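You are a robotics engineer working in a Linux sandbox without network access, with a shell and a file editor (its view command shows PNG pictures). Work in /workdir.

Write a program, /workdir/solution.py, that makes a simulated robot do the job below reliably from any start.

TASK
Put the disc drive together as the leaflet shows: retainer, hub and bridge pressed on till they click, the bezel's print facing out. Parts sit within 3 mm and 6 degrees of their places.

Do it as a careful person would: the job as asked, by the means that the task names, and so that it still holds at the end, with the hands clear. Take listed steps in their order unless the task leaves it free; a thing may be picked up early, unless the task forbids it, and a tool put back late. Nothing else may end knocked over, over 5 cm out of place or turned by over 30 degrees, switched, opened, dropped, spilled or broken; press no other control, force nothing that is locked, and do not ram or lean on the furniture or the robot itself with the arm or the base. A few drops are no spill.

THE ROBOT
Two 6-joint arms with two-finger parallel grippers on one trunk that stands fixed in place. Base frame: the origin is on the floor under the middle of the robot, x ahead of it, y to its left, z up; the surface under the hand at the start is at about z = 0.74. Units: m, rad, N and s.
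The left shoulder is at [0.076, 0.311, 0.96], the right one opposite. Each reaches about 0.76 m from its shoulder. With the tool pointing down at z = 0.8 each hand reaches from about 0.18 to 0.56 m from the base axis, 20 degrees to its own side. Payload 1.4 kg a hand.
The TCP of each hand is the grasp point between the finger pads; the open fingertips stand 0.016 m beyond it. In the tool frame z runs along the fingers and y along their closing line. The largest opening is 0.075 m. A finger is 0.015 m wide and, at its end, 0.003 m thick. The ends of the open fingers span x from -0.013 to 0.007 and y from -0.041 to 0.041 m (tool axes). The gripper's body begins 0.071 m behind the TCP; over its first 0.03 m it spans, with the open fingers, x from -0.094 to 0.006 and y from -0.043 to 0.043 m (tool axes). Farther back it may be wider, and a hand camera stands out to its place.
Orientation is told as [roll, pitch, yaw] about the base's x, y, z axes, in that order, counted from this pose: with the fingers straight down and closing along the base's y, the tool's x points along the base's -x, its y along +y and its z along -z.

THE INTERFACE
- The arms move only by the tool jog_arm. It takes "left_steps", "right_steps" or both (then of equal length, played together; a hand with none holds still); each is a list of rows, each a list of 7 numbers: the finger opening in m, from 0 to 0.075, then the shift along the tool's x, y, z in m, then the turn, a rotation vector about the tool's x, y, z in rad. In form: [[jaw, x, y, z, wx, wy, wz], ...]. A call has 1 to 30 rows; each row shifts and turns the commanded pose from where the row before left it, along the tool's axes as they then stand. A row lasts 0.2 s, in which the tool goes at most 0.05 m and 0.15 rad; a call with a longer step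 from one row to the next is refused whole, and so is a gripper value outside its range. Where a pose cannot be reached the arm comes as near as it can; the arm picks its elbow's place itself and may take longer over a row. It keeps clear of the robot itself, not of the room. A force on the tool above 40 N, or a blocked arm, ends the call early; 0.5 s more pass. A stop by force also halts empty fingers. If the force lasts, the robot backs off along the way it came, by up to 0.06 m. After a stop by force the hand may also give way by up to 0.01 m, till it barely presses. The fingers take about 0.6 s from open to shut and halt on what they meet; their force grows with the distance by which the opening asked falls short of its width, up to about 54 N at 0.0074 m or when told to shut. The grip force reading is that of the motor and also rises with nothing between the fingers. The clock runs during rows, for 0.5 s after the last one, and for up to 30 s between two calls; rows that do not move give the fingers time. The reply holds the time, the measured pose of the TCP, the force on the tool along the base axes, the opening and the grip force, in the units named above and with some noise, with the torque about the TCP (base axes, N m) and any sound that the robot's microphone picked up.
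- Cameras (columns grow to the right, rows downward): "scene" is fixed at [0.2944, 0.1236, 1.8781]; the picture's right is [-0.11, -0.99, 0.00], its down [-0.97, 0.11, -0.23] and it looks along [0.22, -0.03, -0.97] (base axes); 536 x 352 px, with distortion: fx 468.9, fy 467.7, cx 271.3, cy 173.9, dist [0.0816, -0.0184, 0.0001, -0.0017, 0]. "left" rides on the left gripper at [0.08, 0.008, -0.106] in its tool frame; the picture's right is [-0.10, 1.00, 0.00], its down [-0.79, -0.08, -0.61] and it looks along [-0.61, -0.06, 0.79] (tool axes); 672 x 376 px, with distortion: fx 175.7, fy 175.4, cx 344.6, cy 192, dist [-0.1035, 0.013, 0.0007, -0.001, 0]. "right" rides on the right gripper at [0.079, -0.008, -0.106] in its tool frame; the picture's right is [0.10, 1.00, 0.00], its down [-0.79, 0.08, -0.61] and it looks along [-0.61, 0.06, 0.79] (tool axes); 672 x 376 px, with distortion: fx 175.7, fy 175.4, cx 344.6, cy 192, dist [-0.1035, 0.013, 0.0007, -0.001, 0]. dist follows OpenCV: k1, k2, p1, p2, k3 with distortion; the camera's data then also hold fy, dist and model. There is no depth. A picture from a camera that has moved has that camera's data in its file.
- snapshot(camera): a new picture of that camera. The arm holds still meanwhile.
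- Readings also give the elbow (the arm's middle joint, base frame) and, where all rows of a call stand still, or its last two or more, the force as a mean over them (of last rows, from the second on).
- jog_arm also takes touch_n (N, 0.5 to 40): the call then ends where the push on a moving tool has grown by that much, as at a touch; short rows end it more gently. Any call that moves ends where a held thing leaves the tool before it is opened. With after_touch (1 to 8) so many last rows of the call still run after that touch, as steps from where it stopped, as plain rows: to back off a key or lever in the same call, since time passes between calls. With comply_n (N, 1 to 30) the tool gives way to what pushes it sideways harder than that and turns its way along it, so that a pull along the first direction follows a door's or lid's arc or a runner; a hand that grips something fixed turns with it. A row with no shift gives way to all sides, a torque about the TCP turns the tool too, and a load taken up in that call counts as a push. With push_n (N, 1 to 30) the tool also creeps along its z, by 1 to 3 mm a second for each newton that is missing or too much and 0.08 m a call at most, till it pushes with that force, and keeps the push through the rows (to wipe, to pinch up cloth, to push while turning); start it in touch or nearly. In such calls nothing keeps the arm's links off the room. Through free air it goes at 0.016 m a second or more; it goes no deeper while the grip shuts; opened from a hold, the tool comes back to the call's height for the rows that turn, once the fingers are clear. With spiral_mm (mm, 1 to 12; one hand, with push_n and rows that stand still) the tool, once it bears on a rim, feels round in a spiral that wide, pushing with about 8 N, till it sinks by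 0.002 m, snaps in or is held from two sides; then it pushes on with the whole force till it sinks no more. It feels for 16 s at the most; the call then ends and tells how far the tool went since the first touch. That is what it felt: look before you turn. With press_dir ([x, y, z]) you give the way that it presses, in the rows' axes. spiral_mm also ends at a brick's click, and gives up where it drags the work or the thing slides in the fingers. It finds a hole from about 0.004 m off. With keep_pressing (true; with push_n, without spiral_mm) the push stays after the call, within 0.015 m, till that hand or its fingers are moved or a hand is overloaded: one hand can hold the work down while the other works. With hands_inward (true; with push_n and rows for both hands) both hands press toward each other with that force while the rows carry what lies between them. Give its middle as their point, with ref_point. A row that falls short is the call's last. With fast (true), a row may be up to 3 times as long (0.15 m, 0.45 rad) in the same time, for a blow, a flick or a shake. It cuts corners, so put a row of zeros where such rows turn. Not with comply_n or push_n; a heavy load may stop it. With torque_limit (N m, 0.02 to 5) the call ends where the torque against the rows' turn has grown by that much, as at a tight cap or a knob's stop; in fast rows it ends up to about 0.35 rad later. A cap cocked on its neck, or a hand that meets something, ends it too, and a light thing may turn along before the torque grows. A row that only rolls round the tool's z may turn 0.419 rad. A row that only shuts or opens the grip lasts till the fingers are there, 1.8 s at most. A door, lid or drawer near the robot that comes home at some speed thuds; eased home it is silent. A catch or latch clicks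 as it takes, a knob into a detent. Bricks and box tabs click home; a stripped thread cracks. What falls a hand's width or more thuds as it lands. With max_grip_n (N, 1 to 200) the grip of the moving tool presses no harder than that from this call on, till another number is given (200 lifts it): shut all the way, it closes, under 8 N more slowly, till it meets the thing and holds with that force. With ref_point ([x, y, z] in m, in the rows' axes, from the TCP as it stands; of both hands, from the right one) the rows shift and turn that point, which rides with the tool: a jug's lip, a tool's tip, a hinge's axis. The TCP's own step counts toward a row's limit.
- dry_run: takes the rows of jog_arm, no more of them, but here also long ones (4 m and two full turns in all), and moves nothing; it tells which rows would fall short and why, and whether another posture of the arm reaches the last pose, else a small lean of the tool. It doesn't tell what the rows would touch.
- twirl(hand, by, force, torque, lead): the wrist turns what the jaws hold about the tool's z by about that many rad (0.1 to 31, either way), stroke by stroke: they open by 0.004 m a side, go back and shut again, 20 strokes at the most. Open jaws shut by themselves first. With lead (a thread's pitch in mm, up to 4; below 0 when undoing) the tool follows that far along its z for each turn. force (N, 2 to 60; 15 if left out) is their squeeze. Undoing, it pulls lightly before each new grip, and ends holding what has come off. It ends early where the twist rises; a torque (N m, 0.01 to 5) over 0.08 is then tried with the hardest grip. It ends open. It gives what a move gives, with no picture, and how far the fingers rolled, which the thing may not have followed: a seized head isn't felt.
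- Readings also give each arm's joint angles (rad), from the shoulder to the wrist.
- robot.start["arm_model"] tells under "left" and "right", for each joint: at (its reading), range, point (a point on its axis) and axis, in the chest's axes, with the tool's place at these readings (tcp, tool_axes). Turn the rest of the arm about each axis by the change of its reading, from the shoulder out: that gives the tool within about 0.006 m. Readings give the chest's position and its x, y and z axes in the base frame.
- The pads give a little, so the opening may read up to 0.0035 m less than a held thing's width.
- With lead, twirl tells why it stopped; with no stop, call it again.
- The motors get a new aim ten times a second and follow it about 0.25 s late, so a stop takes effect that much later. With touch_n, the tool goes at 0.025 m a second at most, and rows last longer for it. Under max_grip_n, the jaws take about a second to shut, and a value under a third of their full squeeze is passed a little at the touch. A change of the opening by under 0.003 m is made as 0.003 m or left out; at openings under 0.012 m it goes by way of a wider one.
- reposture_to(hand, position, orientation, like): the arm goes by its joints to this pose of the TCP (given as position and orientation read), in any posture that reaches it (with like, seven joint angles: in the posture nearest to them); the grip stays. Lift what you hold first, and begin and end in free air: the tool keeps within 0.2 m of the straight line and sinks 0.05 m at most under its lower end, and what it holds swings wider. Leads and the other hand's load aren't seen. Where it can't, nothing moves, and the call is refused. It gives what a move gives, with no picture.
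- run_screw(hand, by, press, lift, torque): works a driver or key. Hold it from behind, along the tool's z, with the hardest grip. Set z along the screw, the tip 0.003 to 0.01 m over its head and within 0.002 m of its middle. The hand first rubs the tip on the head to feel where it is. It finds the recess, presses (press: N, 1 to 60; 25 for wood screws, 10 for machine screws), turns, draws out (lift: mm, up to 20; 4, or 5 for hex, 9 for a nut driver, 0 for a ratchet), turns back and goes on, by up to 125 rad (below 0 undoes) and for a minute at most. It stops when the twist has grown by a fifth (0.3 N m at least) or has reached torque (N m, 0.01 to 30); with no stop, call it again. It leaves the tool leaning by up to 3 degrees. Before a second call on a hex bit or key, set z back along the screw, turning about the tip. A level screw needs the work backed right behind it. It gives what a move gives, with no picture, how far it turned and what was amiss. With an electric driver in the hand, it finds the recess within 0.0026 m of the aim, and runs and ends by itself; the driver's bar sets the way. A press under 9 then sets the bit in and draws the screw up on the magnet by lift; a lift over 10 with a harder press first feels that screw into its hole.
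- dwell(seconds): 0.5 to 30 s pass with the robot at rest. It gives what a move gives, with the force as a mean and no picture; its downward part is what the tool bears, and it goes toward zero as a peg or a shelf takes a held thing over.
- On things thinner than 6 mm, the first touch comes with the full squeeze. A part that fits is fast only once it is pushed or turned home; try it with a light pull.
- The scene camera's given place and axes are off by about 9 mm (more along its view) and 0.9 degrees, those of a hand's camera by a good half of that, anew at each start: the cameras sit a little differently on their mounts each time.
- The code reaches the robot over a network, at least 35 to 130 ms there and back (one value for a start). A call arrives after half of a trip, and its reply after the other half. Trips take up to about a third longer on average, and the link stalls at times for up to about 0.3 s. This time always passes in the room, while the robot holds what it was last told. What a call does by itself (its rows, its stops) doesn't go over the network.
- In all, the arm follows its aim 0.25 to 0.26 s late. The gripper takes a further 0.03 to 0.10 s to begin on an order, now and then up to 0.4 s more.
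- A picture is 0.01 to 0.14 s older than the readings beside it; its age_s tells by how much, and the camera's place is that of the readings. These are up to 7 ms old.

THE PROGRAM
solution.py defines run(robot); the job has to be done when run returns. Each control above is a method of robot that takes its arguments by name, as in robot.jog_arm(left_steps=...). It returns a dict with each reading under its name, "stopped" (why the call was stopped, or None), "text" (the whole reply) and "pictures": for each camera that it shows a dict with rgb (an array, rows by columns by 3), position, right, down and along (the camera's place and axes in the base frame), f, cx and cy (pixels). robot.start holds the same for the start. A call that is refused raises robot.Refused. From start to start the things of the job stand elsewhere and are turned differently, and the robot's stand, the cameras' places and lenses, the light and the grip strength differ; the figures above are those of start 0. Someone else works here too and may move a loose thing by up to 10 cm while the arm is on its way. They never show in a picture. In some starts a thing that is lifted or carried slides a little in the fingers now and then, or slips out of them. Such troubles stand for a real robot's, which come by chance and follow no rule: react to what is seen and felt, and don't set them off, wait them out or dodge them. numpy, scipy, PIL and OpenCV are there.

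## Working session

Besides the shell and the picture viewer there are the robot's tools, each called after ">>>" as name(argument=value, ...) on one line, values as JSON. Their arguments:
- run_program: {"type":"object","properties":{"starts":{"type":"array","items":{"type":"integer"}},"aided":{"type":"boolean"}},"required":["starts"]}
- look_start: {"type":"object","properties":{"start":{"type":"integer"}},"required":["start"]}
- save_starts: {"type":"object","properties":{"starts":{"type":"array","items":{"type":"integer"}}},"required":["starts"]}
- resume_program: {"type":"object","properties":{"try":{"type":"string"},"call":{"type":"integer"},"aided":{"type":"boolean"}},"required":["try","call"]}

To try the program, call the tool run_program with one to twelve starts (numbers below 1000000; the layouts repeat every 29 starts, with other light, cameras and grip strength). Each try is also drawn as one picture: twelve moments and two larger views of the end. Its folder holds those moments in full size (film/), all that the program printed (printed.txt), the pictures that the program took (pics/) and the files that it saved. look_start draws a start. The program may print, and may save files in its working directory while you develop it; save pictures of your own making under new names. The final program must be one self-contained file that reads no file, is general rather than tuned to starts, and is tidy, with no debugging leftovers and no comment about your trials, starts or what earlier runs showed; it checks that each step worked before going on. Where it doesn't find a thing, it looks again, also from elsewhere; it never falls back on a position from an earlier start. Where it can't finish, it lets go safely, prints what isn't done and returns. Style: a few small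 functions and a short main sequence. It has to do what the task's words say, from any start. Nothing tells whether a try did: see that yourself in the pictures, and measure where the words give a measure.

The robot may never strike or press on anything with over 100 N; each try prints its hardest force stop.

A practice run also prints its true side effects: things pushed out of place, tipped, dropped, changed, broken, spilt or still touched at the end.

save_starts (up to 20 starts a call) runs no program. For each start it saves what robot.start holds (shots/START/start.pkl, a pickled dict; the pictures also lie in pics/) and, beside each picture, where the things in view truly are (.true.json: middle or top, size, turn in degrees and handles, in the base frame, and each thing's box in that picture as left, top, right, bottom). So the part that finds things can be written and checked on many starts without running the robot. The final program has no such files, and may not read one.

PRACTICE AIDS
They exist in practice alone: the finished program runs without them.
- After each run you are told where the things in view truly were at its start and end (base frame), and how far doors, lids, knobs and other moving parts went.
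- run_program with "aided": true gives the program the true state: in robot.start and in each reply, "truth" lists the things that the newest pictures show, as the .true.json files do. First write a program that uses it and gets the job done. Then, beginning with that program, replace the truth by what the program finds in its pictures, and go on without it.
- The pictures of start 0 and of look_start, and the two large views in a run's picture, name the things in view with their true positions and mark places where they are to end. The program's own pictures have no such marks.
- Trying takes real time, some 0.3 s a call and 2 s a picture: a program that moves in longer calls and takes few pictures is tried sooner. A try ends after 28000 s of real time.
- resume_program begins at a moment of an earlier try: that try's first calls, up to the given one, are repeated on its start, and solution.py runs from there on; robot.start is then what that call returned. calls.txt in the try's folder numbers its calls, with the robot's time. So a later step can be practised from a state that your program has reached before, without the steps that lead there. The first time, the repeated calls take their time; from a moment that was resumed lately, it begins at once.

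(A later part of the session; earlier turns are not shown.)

View /workdir/v/b.png

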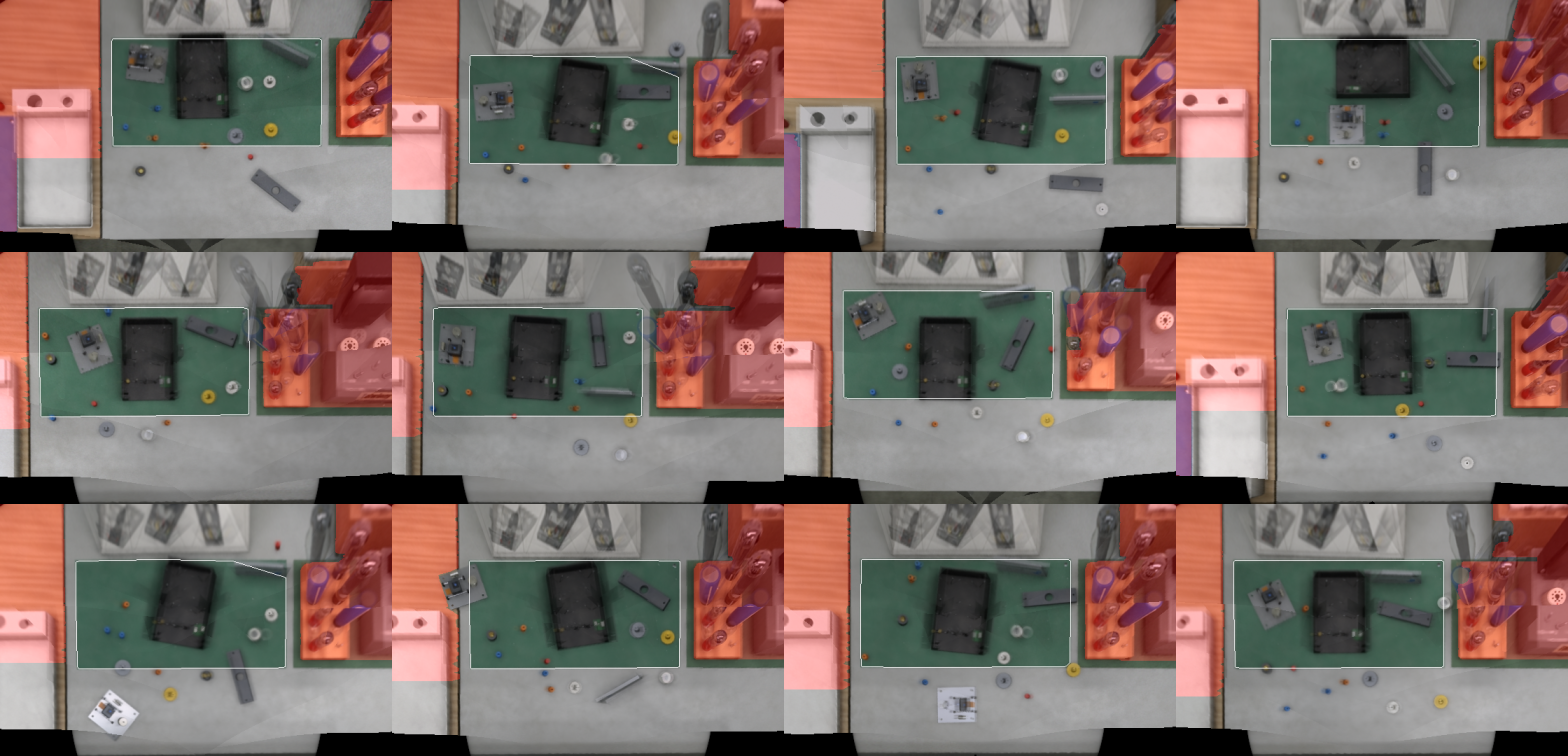

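```bash
cd /workdir && ls && ls src exp && wc -l src/*.py dev.py && cat build.sh
```

```text
an.py
an2.py
ba.py
build.sh
cam.py
dev.py
ed.py
err.pkl
exp
gp.pkl
kin.py
layouts.pkl
lib.py
log.txt
models.py
old
pics
plan_test.py
plot.py
rp.py
runs
shots
solution.py
src
start0
sv.py
v
views.pkl
vis.py
exp:
common.py
e1.py
e2.py
e3.py
e4.py
e5.py
e6.py
e7.py

src:
a_geo.py
b_vis.py
c_models.py
c_parts.py
d_arm.py
e_cell.py
f_table.py
g_plan.py
h_move.py
i_handle.py
j_find.py
k_job.py
   80 src/a_geo.py
  203 src/b_vis.py
   89 src/c_models.py
   61 src/c_parts.py
  181 src/d_arm.py
   85 src/e_cell.py
   54 src/f_table.py
  126 src/g_plan.py
   89 src/h_move.py
  134 src/i_handle.py
   64 src/j_find.py
   78 src/k_job.py
   52 dev.py
 1296 total
#!/bin/bash
# build.sh [experiment.py]: lib.py = sources + dev helpers; solution.py = lib.py + experiment
cd /workdir; (for f in src/*.py; do cat $f; echo; echo; done; cat dev.py) > lib.py; cat lib.py $1 > solution.py </dev/null; python3 -c "import ast;ast.parse(open('solution.py').read())"
```

```bash
cd /workdir && cat src/a_*.py src/b_*.py
```

```text
"""Assemble the disc drive with two arms, guided by the hand cameras."""
import functools
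import itertools
import re
from dataclasses import dataclass

import cv2
import numpy as np
from scipy.spatial import ConvexHull
from scipy.spatial.transform import Rotation

MM = 1e-3
TABLE = 0.7405
norm = np.linalg.norm


# ---------------------------------------------------------------- poses (4 x 4 matrices)

def turn(v):
    return cv2.Rodrigues(np.array(v, float))[0]


def pose(p=(0, 0, 0), R=None):
    T = np.eye(4)
    T[:3, 3] = p
    if R is not None:
        T[:3, :3] = R
    return T


def inv(T):
    return pose(-T[:3, :3].T @ T[:3, 3], T[:3, :3].T)


def apply(T, points):
    return np.asarray(points, float) @ T[:3, :3].T + T[:3, 3]


def unit(v):
    return v / (norm(v, axis=-1, keepdims=True) + 1e-12)


def step(x):
    return pose(x[:3], turn(x[3:]))


def unstep(T):
    return np.r_[T[:3, 3], Rotation.from_matrix(T[:3, :3]).as_rotvec()]


def flat(x, y, z, yaw=0.0):
    return pose((x, y, z), turn((0, 0, yaw)))


def up(height):
    return pose((0, 0, height))


def yaw_of(T):
    return np.arctan2(T[1, 0], T[0, 0])


def tilt_of(T):
    return np.arccos(np.clip(T[2, 2], -1, 1))


def wrap(angle):
    return (angle + np.pi) % (2 * np.pi) - np.pi


def adjoint(T):
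    """Turns a small step in the axes of T into one in the outer axes."""
    A = np.zeros((6, 6))
    A[:3, :3] = A[3:, 3:] = T[:3, :3]
    A[:3, 3:] = np.cross(T[:3, 3], T[:3, :3].T).T
    return A


def spread(xy, z, tilt, yaw):
    return np.diag([xy * MM, xy * MM, z * MM, tilt, tilt, yaw])
# ---------------------------------------------------------------- fitting solid models to pictures

class Shape:
    """A union of coloured convex solids (corners in mm) with sample points on their edges and faces."""

    def __init__(self, *solids):
        self.solids, self.hulls, edges, faces = [], [], [], []
        for corners, colour in solids:
            v = np.array(corners, float) * MM
            hull, middle = ConvexHull(v), v.mean(0)
            planes = np.unique(hull.equations.round(7), axis=0)
            self.solids.append((planes, middle, norm(v - middle, axis=1).max(), np.array(colour) / 255))
            self.hulls.append(v)
            faces.extend(v[hull.simplices])
            for f, g in ((f, g) for f, near in enumerate(hull.neighbors) for g in near if f < g):
                n1, n2 = hull.equations[[f, g], :3]
                if n1 @ n2 < 0.9999:
                    a, b = v[np.intersect1d(hull.simplices[f], hull.simplices[g])]
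                    n = int(np.ceil(norm(b - a) / (2 * MM)))
                    edges += [(a + (b - a) * (t + 0.5) / n, (b - a) / n, n1, n2) for t in range(n)]
        self.points, self.along, self.n1, self.n2 = np.array(edges).transpose(1, 0, 2)
        self.corners, faces, rng = np.vstack(self.hulls), np.array(faces), np.random.default_rng(0)
        area = norm(np.cross(faces[:, 1] - faces[:, 0], faces[:, 2] - faces[:, 0]), axis=1)
        self.skin = np.einsum('nk,nkj->nj', rng.dirichlet(np.ones(3), 4000), rng.choice(faces, 4000, p=area / area.sum()))

    def cast(self, eye, rays, depth, colour):
        for planes, middle, radius, paint in self.solids:
            to = middle - eye
            t = rays @ to
            i = np.flatnonzero((to @ to - t * t < radius ** 2) & (t - radius < depth))
            if len(i):
                slope = rays[i] @ planes[:, :3].T + 1e-12
                t = -(planes[:, :3] @ eye + planes[:, 3]) / slope
                enter = np.where(slope < 0, t, -1)
                face, near = enter.argmax(1), enter.max(1)
                hit = (near > 0) & (near < np.where(slope > 0, t, 9).min(1)) & (near < depth[i])
                depth[i[hit]] = near[hit]
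                colour[i[hit]] = paint * (0.5 + 0.5 * np.maximum(planes[face[hit], 2:3], 0))


def cast(scene, rays):
    """Depth and colour (nan for none) that rays meet in a list of (shape, pose in the camera)."""
    depth, colour = np.full(len(rays), 9.0), np.full((len(rays), 3), np.nan)
    for shape, T in scene:
        shape.cast(inv(T)[:3, 3], rays @ T[:3, :3], depth, colour)
    return depth, colour


def likeness(seen, colour, hue=0.2):
    d = np.nan_to_num(np.log((seen + 0.1) / (colour + 0.1)))
    return np.exp(-0.5 * ((d.mean(-1) / 0.6) ** 2 + d.var(-1) / hue ** 2))


class View:
    """One picture. The poses that its methods take are in the camera's axes."""

    def __init__(self, picture, gain=1.0):
        self.rgb = picture['rgb']
        self.img = cv2.GaussianBlur(np.float32(self.rgb * gain / 255), (0, 0), 0.5)
        self.focal = np.array([picture['f'], picture['fy']])
        self.centre = np.array([picture['cx'], picture['cy']])
        self.dist = picture['dist']
        self.pose, self.hand = np.eye(4), []

    def pixels(self, Q):
        z = np.maximum(Q[..., 2], 1e-3)
        x, y = Q[..., 0] / z, Q[..., 1] / z
        r = np.minimum(x * x + y * y, 20)
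        k1, k2, p1, p2 = self.dist[:4]
        g = 1 + k1 * r + k2 * r * r
        return np.stack([x * g + 2 * p1 * x * y + p2 * (r + 2 * x * x),
                         y * g + 2 * p2 * x * y + p1 * (r + 2 * y * y)], -1) * self.focal + self.centre

    def sees(self, Q, margin=2):
        uv = self.pixels(Q)
        inside = ((uv > margin) & (uv < np.array(self.rgb.shape[1::-1]) - 1 - margin)).all(-1)
        return inside & (Q[..., 2] > 0.25 * norm(Q, axis=-1))

    def sample(self, uv):
        return cv2.remap(self.img, uv.astype(np.float32), None, cv2.INTER_CUBIC, borderMode=cv2.BORDER_REPLICATE)

    def colours(self, Q, others):
        """The picture's colours at an array of points, and whether each is in sight."""
        sight = self.sees(Q)
        sight[sight] = cast(others, unit(Q[sight]))[0] > norm(Q[sight], axis=1) - 0.3 * MM
        return np.maximum(self.sample(self.pixels(Q)), 0), sight

    def among(self, things):
        """The hand and some things of the base frame, in the camera's axes."""
        return self.hand + [(shape, inv(self.pose) @ T) for shape, T in things]

    def outline(self, shape, T, others):
        """The visible edge points: place, pixel, normal, length and the colours on either side."""
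        look = shape.points - inv(T)[:3, 3]
        a, b = (look * shape.n1).sum(1) < 0, (look * shape.n2).sum(1) < 0
        i = np.flatnonzero((a != b) | (a & ((shape.n1 * shape.n2).sum(1) < 0.75)))
        i = i[self.sees(apply(T, shape.points[i]))]
        Q, t = apply(T, shape.points[i]), shape.along[i] @ T[:3, :3].T
        uv, d = self.pixels(Q), self.pixels(Q + t / 2) - self.pixels(Q - t / 2)
        n, aside = unit(d[:, ::-1] * [1, -1]), unit(np.cross(Q, t)) * 1e-4
        aside *= (0.7 / (((self.pixels(Q + aside) - uv) * n).sum(1) + 1e-9))[:, None]
        depth, colour = cast([(shape, T), *others], unit(np.r_[Q, Q - aside, Q + aside]))
        _, lo, hi = colour.reshape(3, -1, 3)
        ok = (depth[:len(Q)] > norm(Q, axis=1) - 0.3 * MM) & ~(norm(hi - lo, axis=1) < 0.08)
        ok &= np.isfinite(lo[:, 0]) | np.isfinite(hi[:, 0])
        return [v[ok] for v in (shape.points[i], uv, n, np.minimum(norm(d, axis=1), 3), lo, hi)]

    def edges_near(self, uv, n, lo, hi, reach):
        """Offsets and strengths of the picture's edges along each normal."""
        at = uv[:, None] + np.arange(-reach - 2.5, reach + 2.6, 0.5)[:, None] * n[:, None]
        along = n[:, None, ::-1] * [0.7, -0.7]
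        seen = np.maximum(self.sample(at + along) + self.sample(at - along), 0) / 2
        lo, hi = lo[:, None], hi[:, None]
        slope = (seen[:, 6:-4] - seen[:, 4:-6]) / np.sqrt(cv2.blur(seen.mean(2), (41, 1))[:, 5:-5, None] + 0.03)
        before, after = np.where(np.isnan(lo), seen[:, :-10], lo), np.where(np.isnan(hi), seen[:, 10:], hi)
        sure = np.isfinite(hi + lo)[..., 0] | (norm(after - before, axis=2) > 0.35)
        hue = unit(after + 0.03) - unit(before + 0.03)
        g = np.where(sure, (slope * unit(after - before)).sum(2), norm(slope, axis=2))
        g = np.where(norm(hue, axis=2) > 0.3, np.minimum(norm(slope, axis=2), 4 * (slope * unit(hue)).sum(2)), g)
        g = np.maximum(g, 0)
        like = 0.3 + 0.7 * likeness(seen[:, 3:-9], lo) * likeness(seen[:, 9:-3], hi)
        a, b, c = g[:, :-2], g[:, 1:-1], g[:, 2:]
        offset = np.arange(0.5 - reach, reach - 0.4, 0.5) + np.clip((c - a) / np.maximum(2 * b - a - c, 1e-6), -1, 1) / 4
        return offset, ((b > a) & (b >= c)) * like * b * b / (b * b + 0.05 ** 2)

    def fit(self, shape, T0, B, others, reach, x):
        """Pose, quality (0 to 1) and covariance of a shape near T0; B is its spread in its own axes."""
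        for R in (reach, max(3, reach // 3), 3, 3)[reach <= 3:]:
            T = T0 @ step(B @ x)
            P, uv, n, w, lo, hi = self.outline(shape, T, others)
            if len(P) < 8:
                return T0, 0.0, B @ B.T
            offset, strength = self.edges_near(uv, n, lo, hi, R)
            g = np.stack([((self.pixels(apply(T, P + 1e-5 * e)) - uv) * n).sum(1) * 1e5 for e in np.eye(3)], 1)
            J, rows = np.c_[g, np.cross(P, g)] @ B, np.arange(len(P))
            dx = best_shift(J, strength, w, x, R) if R > 3 else 0 * x
            for sigma in (1.3, 1, 0.8, 0.6, 0.6):
                like = strength * np.exp(-0.5 * ((offset - (J @ dx)[:, None]) / sigma) ** 2)
                best = rows, like.argmax(1)
                W = w * like[best] / (like.sum(1) + 0.15) * strength[best]
                H = J.T @ (J * W[:, None]) + np.eye(len(x))
                dx = np.linalg.solve(H, J.T @ (W * offset[best]) - x)
            x = x + dx
        self.marks = dict(uv=uv + n * (J @ dx)[:, None], l=like[best])  # DEV
        return T0 @ step(B @ x), np.average(like[best], weights=w * rarity(n, w)), B @ np.linalg.solve(H, B.T)


def rarity(normals, lengths):
    """Weights that let the short ends of a long part count as well."""
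    scatter = normals.T @ (normals * lengths[:, None]) / lengths.sum() + 0.05 * np.eye(2)
    return (normals @ np.linalg.inv(scatter) * normals).sum(1)


def best_shift(J, strength, w, x, reach):
    """Random search, coarse to fine, for the step that lays most edge points on edges."""
    rng = np.random.default_rng(0)
    some = rng.permutation(len(J))[:400]
    J, rows, dx = J[some], np.arange(len(some)), 0 * x
    C = np.linalg.inv(np.eye(len(x)) + J.T @ J / len(J) / (reach / 2.5) ** 2)
    for blur in np.geomspace(reach / 5, 0.7, 4):
        table = cv2.GaussianBlur(strength[some], (0, 1), 2 * blur, borderType=cv2.BORDER_CONSTANT) * 5 * blur
        table = np.minimum(table, 1) * w[some, None] / w[some].sum()
        table[:, [0, -1]] = 0
        X = np.vstack([dx, dx + rng.standard_normal((1200, len(x))) @ np.linalg.cholesky(C).T])
        column = np.clip((2 * (X @ J.T + reach) - 0.5).astype(int), 0, table.shape[1] - 1)
        best = X[np.argsort(0.003 * ((x + X) ** 2).sum(1) - table[rows, column].sum(1))[:30]]
        dx = best[:3].mean(0) if blur > 0.8 else best[0]
        C = (best - dx).T @ (best - dx) / 30 + 0.05 * C
    return dx


def locate(view, shape, guess, B, others=(), tries=1, good=0.55):
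    """Fit a shape near a guess; all poses are in the base frame here."""
    T0, others = inv(view.pose) @ guess, view.among(others)
    P = shape.points[::7]
    P = P[view.sees(apply(T0, P), -30)]
    if len(P) == 0:
        return guess, 0.0, B @ B.T
    moves = [view.pixels(apply(T0 @ step(b), P)) - view.pixels(apply(T0, P)) for b in B.T]
    reach = int(np.clip(2 * np.median(np.sqrt(np.square(moves).sum((0, 2)))), 3, 28))
    rng, best = np.random.default_rng(1), None
    for attempt in range(tries):
        found = view.fit(shape, T0, B, others, reach, rng.standard_normal(B.shape[1]) * (attempt > 0))
        if best is None or found[1] > best[1]:
            best = found
            marks = getattr(view, 'marks', None)  # DEV
        if best[1] > good:
            break
    view.__dict__.setdefault('shown', []).append(marks)  # DEV
    return view.pose @ best[0], best[1], best[2]


def on_hole(view, T, height):
    """Shift a pose sideways so that the hole in the part's top lies on the dark spot in the picture."""
    if not height:
        return T
    y, x = np.mgrid[-30:31, -30:31] / 5
    seen = view.sample(view.pixels(apply(inv(view.pose) @ T, np.dstack([x, y, 0 * x + height]) * MM))).sum(2)
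    r = np.hypot(x, y)[10:-10, 10:-10]
    spot, ring = np.clip(2.4 - r, 0, 1), (r > 2.4) & (r < 4)
    darkness = cv2.matchTemplate(seen, np.float32(spot / spot.sum() - ring / ring.sum()), cv2.TM_CCORR)
    at = np.array(cv2.minMaxLoc(darkness)[2]) / 5 - 2
    return T @ pose((*at * MM, 0)) if norm(at) < 1.9 else T
```

```bash
cd /workdir && cat src/c_*.py src/d_*.py
```

```text
# ---------------------------------------------------------------- models of the parts and the gripper (mm)

BLACK, DARK, HOLE, ANY = (55, 52, 54), (45, 45, 45), (20, 20, 20), (np.nan,) * 3
STEEL, TIN, BRASS, MOTOR = (110, 110, 110), (125, 126, 128), (170, 145, 75), (130, 127, 108)
WHITE, GREY, SLATE = (195, 195, 193), (120, 124, 132), (78, 80, 84)
ORANGE, BLUE, RED, YELLOW = (178, 103, 45), (48, 100, 165), (168, 58, 52), (187, 156, 56)


def box(x0, x1, y0, y1, z0, z1, colour):
    return list(itertools.product((x0, x1), (y0, y1), (z0, z1))), colour


def lathe(x, y, rings, colour):
    angles = np.linspace(0, 2 * np.pi, 12 if rings[0][0] < 4 else 28, endpoint=False)
    return [(x + r * np.cos(a), y + r * np.sin(a), z) for a in angles for r, z in rings], colour


def drum(x, y, z0, z1, r, colour):
    return lathe(x, y, [(r, z0), (r, z1)], colour)


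def spot(x, y, z, r, colour):
    return drum(x, y, z - 0.5, z + 0.05, r, colour)


def pin(x, y, z0, z1):
    return lathe(x, y, [(1.5, z0), (1.5, z1 - 1.2), (0.6, z1)], STEEL)


def frame_shape():
    solids = [box(-74.5, 74.5, -106.6, 106.6, 0, 3.8, BLACK), box(-74.5, 74.5, 103.3, 106.6, 3.8, 21, BLACK),
              drum(-58.4, -56, 3.8, 10.2, 4.5, BRASS), box(43, 62.7, -70.8, -41, 3.8, 5, (45, 85, 50)),
              box(49.6, 56.8, -62.5, -49.2, 5, 9.7, WHITE)]
    for k in (-1, 1):
        solids += [box(71 * k, 74.5 * k, -106.6, 106.6, 3.8, 21, BLACK),
                   box(62 * k, 74.5 * k, -7.8, 19.4, 3.8, 45.8, BLACK),
                   box(58 * k, 71 * k, -106.6, -102.6, 3.8, 21, BLACK),
                   box(58 * k, 71 * k, -91.1, -87.1, 3.8, 21, BLACK),
                   pin(68 * k, 6, 45.8, 54), pin(40 * k, -10, 3.8, 22), pin(40 * k, 80, 3.8, 22)]
    for x, boss, tip in ((-36, 5, 20), (-10, 9.8, 25), (19, 14.5, 36)):
        solids += [drum(x, -56, 3.8, boss, 5, BLACK), pin(x, -56, boss, tip)]
    return Shape(*solids)


def deck_shape():
    solids = [box(-50, 50, -55, 55, 0, 2.6, TIN), drum(0, -29, 2.6, 14, 12, MOTOR), pin(0, -29, 14, 22),
              box(-15.5, 15.5, 2, 33.5, 2.6, 16.4, SLATE), box(-8, 8, 9.3, 25.3, 16.4, 17.4, BLACK),
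              spot(0, 17.3, 17.4, 3, BLUE), box(-8, 8, 33.5, 51, 2.6, 2.9, (170, 105, 45)),
              ([(35 + x, z, 7 + y) for x, y, z in drum(0, 0, 5, 27, 5, None)[0]], MOTOR)]
    for k in (-1, 1):
        solids += [spot(40 * k, y, 2.6, 2.8, ANY) for y in (-45, 45)]
        solids += [box(16.9 * k, 22.1 * k, y - 2.6, y + 2.6, 2.6, 10, (35, 35, 35)) for y in (-8.9, 50.2)]
    return Shape(*solids)


def gear_shape(radius, colour):
    return Shape(drum(0, 0, 0, 4, radius, colour), drum(0, 0, 4, 14, 7.2, colour), spot(0, 0, 14, 2.2, HOLE))


def damper_shape(colour):
    return Shape(lathe(0, 0, [(6, 0), (7, 1.2), (7, 9.5), (6, 10.7)], colour), spot(0, 0, 10.7, 2.2, HOLE))


@functools.cache
def gripper_shape(opening, mirror):
    """The fingers and their rail in the tool's axes."""
    half, solids = opening / MM / 2, []
    for k in (-1, 1):
        root = (5.02, -94, 3.91, 23.98, -68.01) if k == mirror else (5.75, -94, 3.91, 25.27, -61.13)
        cuts = [(5.32, -6.86, 0.17, 2.92, 15.5), (4.31, -24.29, 0.12, 7.6, -8.08),
                (6.03, -67.14, 3.85, 23.39, -50.97), root]
        rings = [[(x - 0.49 * k * mirror, k * (y + half), z + 0.61 * k * mirror) for x in (x0, x1) for y in (y0, y1)]
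                 for x0, x1, y0, y1, z in cuts]
        solids += [(a + b, DARK) for a, b in zip(rings, rings[1:])]
    return Shape(*solids, box(-27, 5, mirror * (half - 35), mirror * (half + 5), -68, -63.2, DARK),
                 box(-21.7, 4.3, mirror * (half - 35), mirror * (half - 5), -79, -68, DARK),
                 box(-14.9, -2.9, -mirror * 37.9, mirror * 42, -80.7, -69.7, DARK))


FRAME, DECK = frame_shape(), deck_shape()
RETAINER = Shape(lathe(0, 0, [(6.3, 0), (7, 10), (6, 11)], RED))
HUB = Shape(drum(0, 0, 0, 9, 14, (68, 68, 68)), lathe(0, 0, [(7.5, 9), (5, 13)], BRASS))
CLAMP = Shape(drum(0, 0, 8, 16.5, 15.8, WHITE), drum(0, 0, 0, 8, 9, (120, 120, 115)), spot(0, 0, 16.5, 9, ANY))
BRIDGE = Shape(box(-75, 75, -19, 19, 0, 7.5, SLATE), spot(0, 0, 7.5, 11, ANY),
               spot(-68, 0, 7.5, 2.3, HOLE), spot(68, 0, 7.5, 2.3, HOLE))
BEZEL = Shape(box(-70, 70, -5, 5, 0, 28, (160, 163, 163)), box(41, 55, -5.1, -4, 8.5, 13.5, (80, 150, 230)))
PALM = Shape(box(-85, -16, -46, 46, -100, -73, DARK), box(-16, -8, -46, 46, -100, -86, DARK),
             drum(-44, 0, -170, -93, 31, DARK))
CAMERA = Shape(box(64, 100, -22, 22, -130, -92, DARK), box(-15, 64, -10, 10, -135, -105, DARK))
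ROUND, ACROSS, ALONG = np.arange(24) * np.pi / 12, (0, np.pi), (np.pi / 2, -np.pi / 2)


@dataclass
class Hold:
    point: tuple                 # where the fingertips go (mm)
    width: float                 # what lies between them (mm)
    yaws: tuple = tuple(ROUND)
    rests: bool = True           # whether the fingertips rest on something there
    leans: tuple = (0,)          # how far the closing line may slope


@dataclass(eq=False)
class Part:
    name: str
    shape: Shape
    seat: tuple                  # its place in the frame (mm)
    depth: float                 # how far it slides down there (mm)
    holds: list                  # the first is the one for seating it
    turns: int = 0               # in how many yaws it fits; 0 for a round part
    clicks: bool = False
    hole: float = 0              # the height of the dark hole in its top (mm)
    pose: np.ndarray = None      # where it was last seen
    cov: np.ndarray = None
    gripped: np.ndarray = None   # its pose in the tool's axes as it was felt
    in_hand: np.ndarray = None   # its pose in the tool's axes while it is held
    in_frame: np.ndarray = None  # its pose in the frame's axes once it is mounted

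    @property
    def radius(self):
        return norm(self.shape.corners[:, :2], axis=1).max()

    def spread(self, xy, z, tilt, yaw):
        return spread(xy, z, tilt, yaw if self.turns else 1e-4)


def frame_part():
    return Part('frame', FRAME, (0, 0, 0), 0, [Hold((x, 6, 27), 12.5, ALONG, False) for x in (-68.3, 68.3)]
                + [Hold((x, 6, 25), 27, ACROSS, False) for x in (-68.3, 68.3)], 1)


def leaflet():
    """The parts in the order of the leaflet's steps."""
    small, pinion = [Hold((0, 0, 0), 14)], [Hold((0, 0, 4), 14)]
    deck = [Hold((0, 17.7, 2.6), 31.5, ACROSS), Hold((0, -29, 2.6), 24)]
    bridge = [Hold((x, 0, 0), 38, ACROSS) for x in (0, -45, 45)] + [Hold((x, 0, 0), 65, ALONG) for x in (-43, 43)]
    bezel = [Hold((x, 0, 0), 10, ACROSS, leans=np.arange(-8, 9) / 10) for x in (0, -45, 45)]
    blue, orange = damper_shape(BLUE), damper_shape(ORANGE)
    return [Part('blue damper', blue, (-40, 80, 4), 18, small, hole=10.7),
            Part('blue damper', blue, (40, 80, 4), 18, small, hole=10.7),
            Part('orange damper', orange, (-40, -10, 4), 18, small, hole=10.7),
            Part('orange damper', orange, (40, -10, 4), 18, small, hole=10.7),
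            Part('white gear', gear_shape(17, WHITE), (-36, -56, 5), 15, pinion, hole=14),
            Part('yellow gear', gear_shape(19, YELLOW), (-10, -56, 10), 15, pinion, hole=14),
            Part('grey gear', gear_shape(22, GREY), (19, -56, 15), 21, pinion, hole=14),
            Part('retainer', RETAINER, (19, -56, 29), 7, small, clicks=True),
            Part('deck', DECK, (0, 35, 15), 7, deck, 1),
            Part('hub', HUB, (0, 6, 29), 8, [Hold((0, 0, 0), 28)], clicks=True),
            Part('bridge', BRIDGE, (0, 6, 46), 8, bridge, 2, clicks=True),
            Part('clamp', CLAMP, (0, 6, 46), 8, [Hold((0, 0, 10), 32, rests=False)]),
            Part('bezel', BEZEL, (0, -97, 4), 17, bezel, 1)]
# ---------------------------------------------------------------- one arm

JOINTS = [0, 1, 3, 4, 5, 6]
SHOULDER, ELBOW, WRIST = 1, 2, 3
DOWN = np.diag([-1.0, 1, -1])
TIP = np.array([-0.5, 0, 15.5]) * MM
WIDE = 0.075
STIFFNESS = np.array([80, 80, 80, 10, 10, 10])
LEAST_STEP = np.array([5, 7, 12, 0.8, 0.8, 1.5]) * 1e-3


class Trouble(Exception):
    """A step did not work out."""


class Arm:
    """Kinematics and joint moves. self.error holds the joint offsets and the shift of the arm's foot."""

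    def __init__(self, robot, side, start):
        model, chest = start['arm_model'][side], np.array(start['chest position'])
        self.robot, self.side, self.mirror = robot, side, 1 if side == 'left' else -1
        self.zero, self.limits = np.array(model['at'])[JOINTS], np.array(model['range'])[JOINTS] + [0.05, -0.05]
        self.limits[ELBOW, 0] = 0.5
        self.pivots, self.axes = np.array(model['point'])[JOINTS] + chest, unit(np.array(model['axis'])[JOINTS])
        self.home = pose(model['tcp'] + chest, Rotation.from_matrix(np.transpose(model['tool_axes'])).as_matrix())
        square = np.array([0, 0, 1, 1, 1, 0]) * np.pi / 2
        self.home, self.axes, self.pivots = self.chain(square)
        self.zero, self.error, self.slack, self.held = square, np.zeros(12), np.eye(4), None
        self.friction = np.array([[-10, -30, -18, -20, -14, -17], [10, 23, 16, 18, 14, 17]]) * 1e-3
        self.read(start)
        self.aim, self.jaw, self.clicks, self.gain = self.q, WIDE, 0, 1.0
        self.usual = self.inverse(pose((0.4, 0.15 * self.mirror, 0.85), DOWN))

    def read(self, reply):
        self.q = np.array(reply[self.side + '_joint angles'])[JOINTS]
        self.width = reply[self.side + '_grip_width']
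        self.force = np.array(reply[self.side + '_wrist_force'])  # DEV

    def chain(self, q):
        T, axes, pivots = np.eye(4), [], []
        for axis, pivot, angle in zip(self.axes, self.pivots, q - self.zero):
            axes.append(T[:3, :3] @ axis)
            pivots.append(apply(T, pivot))
            R = turn(axis * angle)
            T = T @ pose(pivot - R @ pivot, R)
        return T @ self.home, np.array(axes), np.array(pivots)

    def forward(self, q):
        return self.chain(q)[0]

    def jacobian(self, q):
        """How the fingertips shift and turn with each joint."""
        T, axes, pivots = self.chain(q)
        return np.c_[np.cross(axes, apply(T, TIP) - pivots), axes].T

    def inverse(self, goals):
        """Joint angles for one pose or many; out of reach, the elbow comes out stretched beyond its limit."""
        wrist = np.r_[self.pivots[5, :2], self.pivots[4, 2]]
        motion = goals @ inv(self.home)
        x, y, z = (motion[..., :3, :] @ np.r_[wrist, 1] - self.pivots[0]).T
        swing = np.arctan2(y, x)
        level = (motion[..., 0, :3] + 1j * motion[..., 1, :3]).T * np.exp(-1j * swing)
        pitch, sway = np.arctan2(level[2].real, motion[..., 2, 2]), -np.arcsin(np.clip(level[2].imag, -1, 1))
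        foot, upper, fore, hand = np.diff([*self.pivots[:4], wrist], axis=0) @ [1, 0, 1j]
        span = np.hypot(x, y) + 1j * z - foot - hand * np.exp(-1j * pitch)
        bend = (abs(span) ** 2 - abs(upper) ** 2 - abs(fore) ** 2) / (2 * abs(upper * fore))
        elbow = np.angle(fore / upper) + np.arccos(np.clip(bend, -1, 1))
        shoulder = np.angle((upper + fore * np.exp(-1j * elbow)) / span)
        turns = [swing, shoulder, elbow, pitch - shoulder - elbow, sway, np.arctan2(level[0].imag, level[1].imag)]
        return self.zero + np.sign(self.axes.sum(1)) * np.transpose(turns)

    def footing(self, error):
        drift = self.forward(self.usual)[:3, 3] - self.forward(self.usual + error[:6])[:3, 3]
        return pose(self.pivots[0] + drift) @ step(error[6:]) @ pose(-self.pivots[0])

    def true_pose(self, q, error):
        return self.footing(error) @ self.forward(q + error[:6])

    @property
    def tool(self):
        """Where the tool truly is; self.slack is what the latest picture added to the readings."""
        return self.true_pose(self.q, self.error) @ self.slack

    def solve(self, goals):
        """The joint readings at which the tool truly is at a pose, or at each of many."""
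        return self.inverse(inv(self.footing(self.error)) @ goals @ inv(self.slack)) - self.error[:6]

    def margin(self, q):
        """How far the joints stay from their limits."""
        return np.minimum(q - self.limits[:, 0], self.limits[:, 1] - q).min(-1)

    def rows(self, aims):
        poses = [self.forward(q) for q in (self.aim, *aims)]
        return {self.side + '_steps': [[float(self.jaw), *unstep(inv(A) @ B).tolist()] for A, B in zip(poses, poses[1:])]}

    def allows(self, aims):
        """Whether the robot's own body leaves room for these joint aims."""
        return 'fall short' not in self.robot.dry_run(**self.rows(aims))['text']

    def play(self, aims, **options):
        """Send joint aims, one a row."""
        path = [self.aim]
        for q in np.clip(aims, *(self.limits + [-0.045, 0.045]).T):
            way = unstep(inv(self.forward(path[-1])) @ self.forward(q))
            path += list(np.linspace(path[-1], q, int(max(norm(way[:3]) / 0.046, norm(way[3:]) / 0.142)) + 2)[1:])
        for first in range(1, len(path), 30):
            part = path[first:first + 30]
            if not self.allows(part):
                raise Trouble('the arm would meet the robot')
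            reply = self.robot.jog_arm(**self.rows(part), **options)
            self.read(reply)
            self.aim = self.q if reply['stopped'] else part[-1]
            self.clicks += len(re.findall('snap|click', reply['text']))
            heard(self, reply, part)  # DEV
            if reply['stopped']:
                raise Trouble(reply['stopped'])

    def lead(self, way):
        """How far the aim must run ahead of each joint that is to turn that way."""
        return np.where(way > 0, self.friction[1], self.friction[0])

    def follow(self, path, rest=2):
        """Go along joint positions. The last row takes the strain off, so that nothing creeps on."""
        ways = np.diff([self.q, *path], axis=0)
        aims = [q + self.lead(way) for q, way in zip(path, ways)]
        aims += aims[-1:] * rest + [path[-1] + self.friction.mean(0)]
        self.play(np.where(abs(ways).max(0) > 1e-6, aims, self.ease()))

    def ease(self):
        """The present aim, less any strain."""
        slack = self.q + self.friction.mean(0)
        return np.where(abs(self.aim - slack) < 0.008, self.aim, slack)

    def share(self, way, still):
        """The same motion of the fingertips, as nearly as it goes with some joints left still."""
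        J = self.jacobian(self.q + way / 2) * np.array([1, 1, 0.05 if still[SHOULDER] else 1, 0.02, 0.02, 0.1])[:, None]
        return np.linalg.lstsq(J * ~still, J @ way, rcond=1e-9)[0] * ~still

    def nudge(self, way):
        """A small step in free air, from which the joints' friction is learnt."""
        way = way * (abs(way) >= LEAST_STEP)
        goal = self.q + way
        self.follow([goal])
        log('   nudge', way * 1e3, 'left', (goal - self.q) * 1e3)  # DEV
        for j in np.flatnonzero(way):
            k = int(way[j] > 0)
            size = abs(self.friction[k, j] + 0.3 * np.clip(goal[j] - self.q[j], -0.012, 0.012))
            self.friction[k, j] = np.sign(way[j]) * np.clip(size, 0.002, 0.05)

    def glide(self, *goals, pace=0.012):
        """Go along straight lines through poses nearby."""
        poses = [self.tool]
        for goal in goals:
            way = unstep(inv(poses[-1]) @ goal)
            n = int(max(norm(way[:3]) / pace, norm(way[3:]) / 0.1)) + 1
            poses += [poses[-1] @ step(way * (i + 1) / n) for i in range(n)]
        path = self.solve(poses[1:])
        if self.margin(path[-1]) < -0.02:
            raise Trouble('out of reach')
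        still = abs(path - self.q).max(0) < LEAST_STEP
        self.follow([self.q + self.share(q - self.q, still) for q in path])

    def travel(self, goal):
        """Go by the joints to a pose, the fingertips never below the straight line."""
        end = self.solve(goal)
        if self.margin(end) < -0.02:
            raise Trouble('out of reach')
        speed = self.jacobian((self.q + end) / 2) @ (end - self.q)
        n = int(max(norm(speed[:3]) / 0.035, norm(speed[3:]) / 0.13)) + 1
        height = lambda q: apply(self.forward(q), TIP)[2]
        path = []
        for t in np.r_[np.arange(0.5, n), n] / n:
            q = self.q + t * (end - self.q)
            sag = (1 - t) * height(self.q) + t * height(end) - height(q)
            q[SHOULDER] += max(sag, 0) / min(self.jacobian(q)[2, SHOULDER], -0.1)
            path.append(q)
        self.follow(path)

    def grip(self, jaw, **options):
        self.jaw = min(jaw, WIDE)
        self.play([self.ease()] * (3 if jaw else 8), **options)
```

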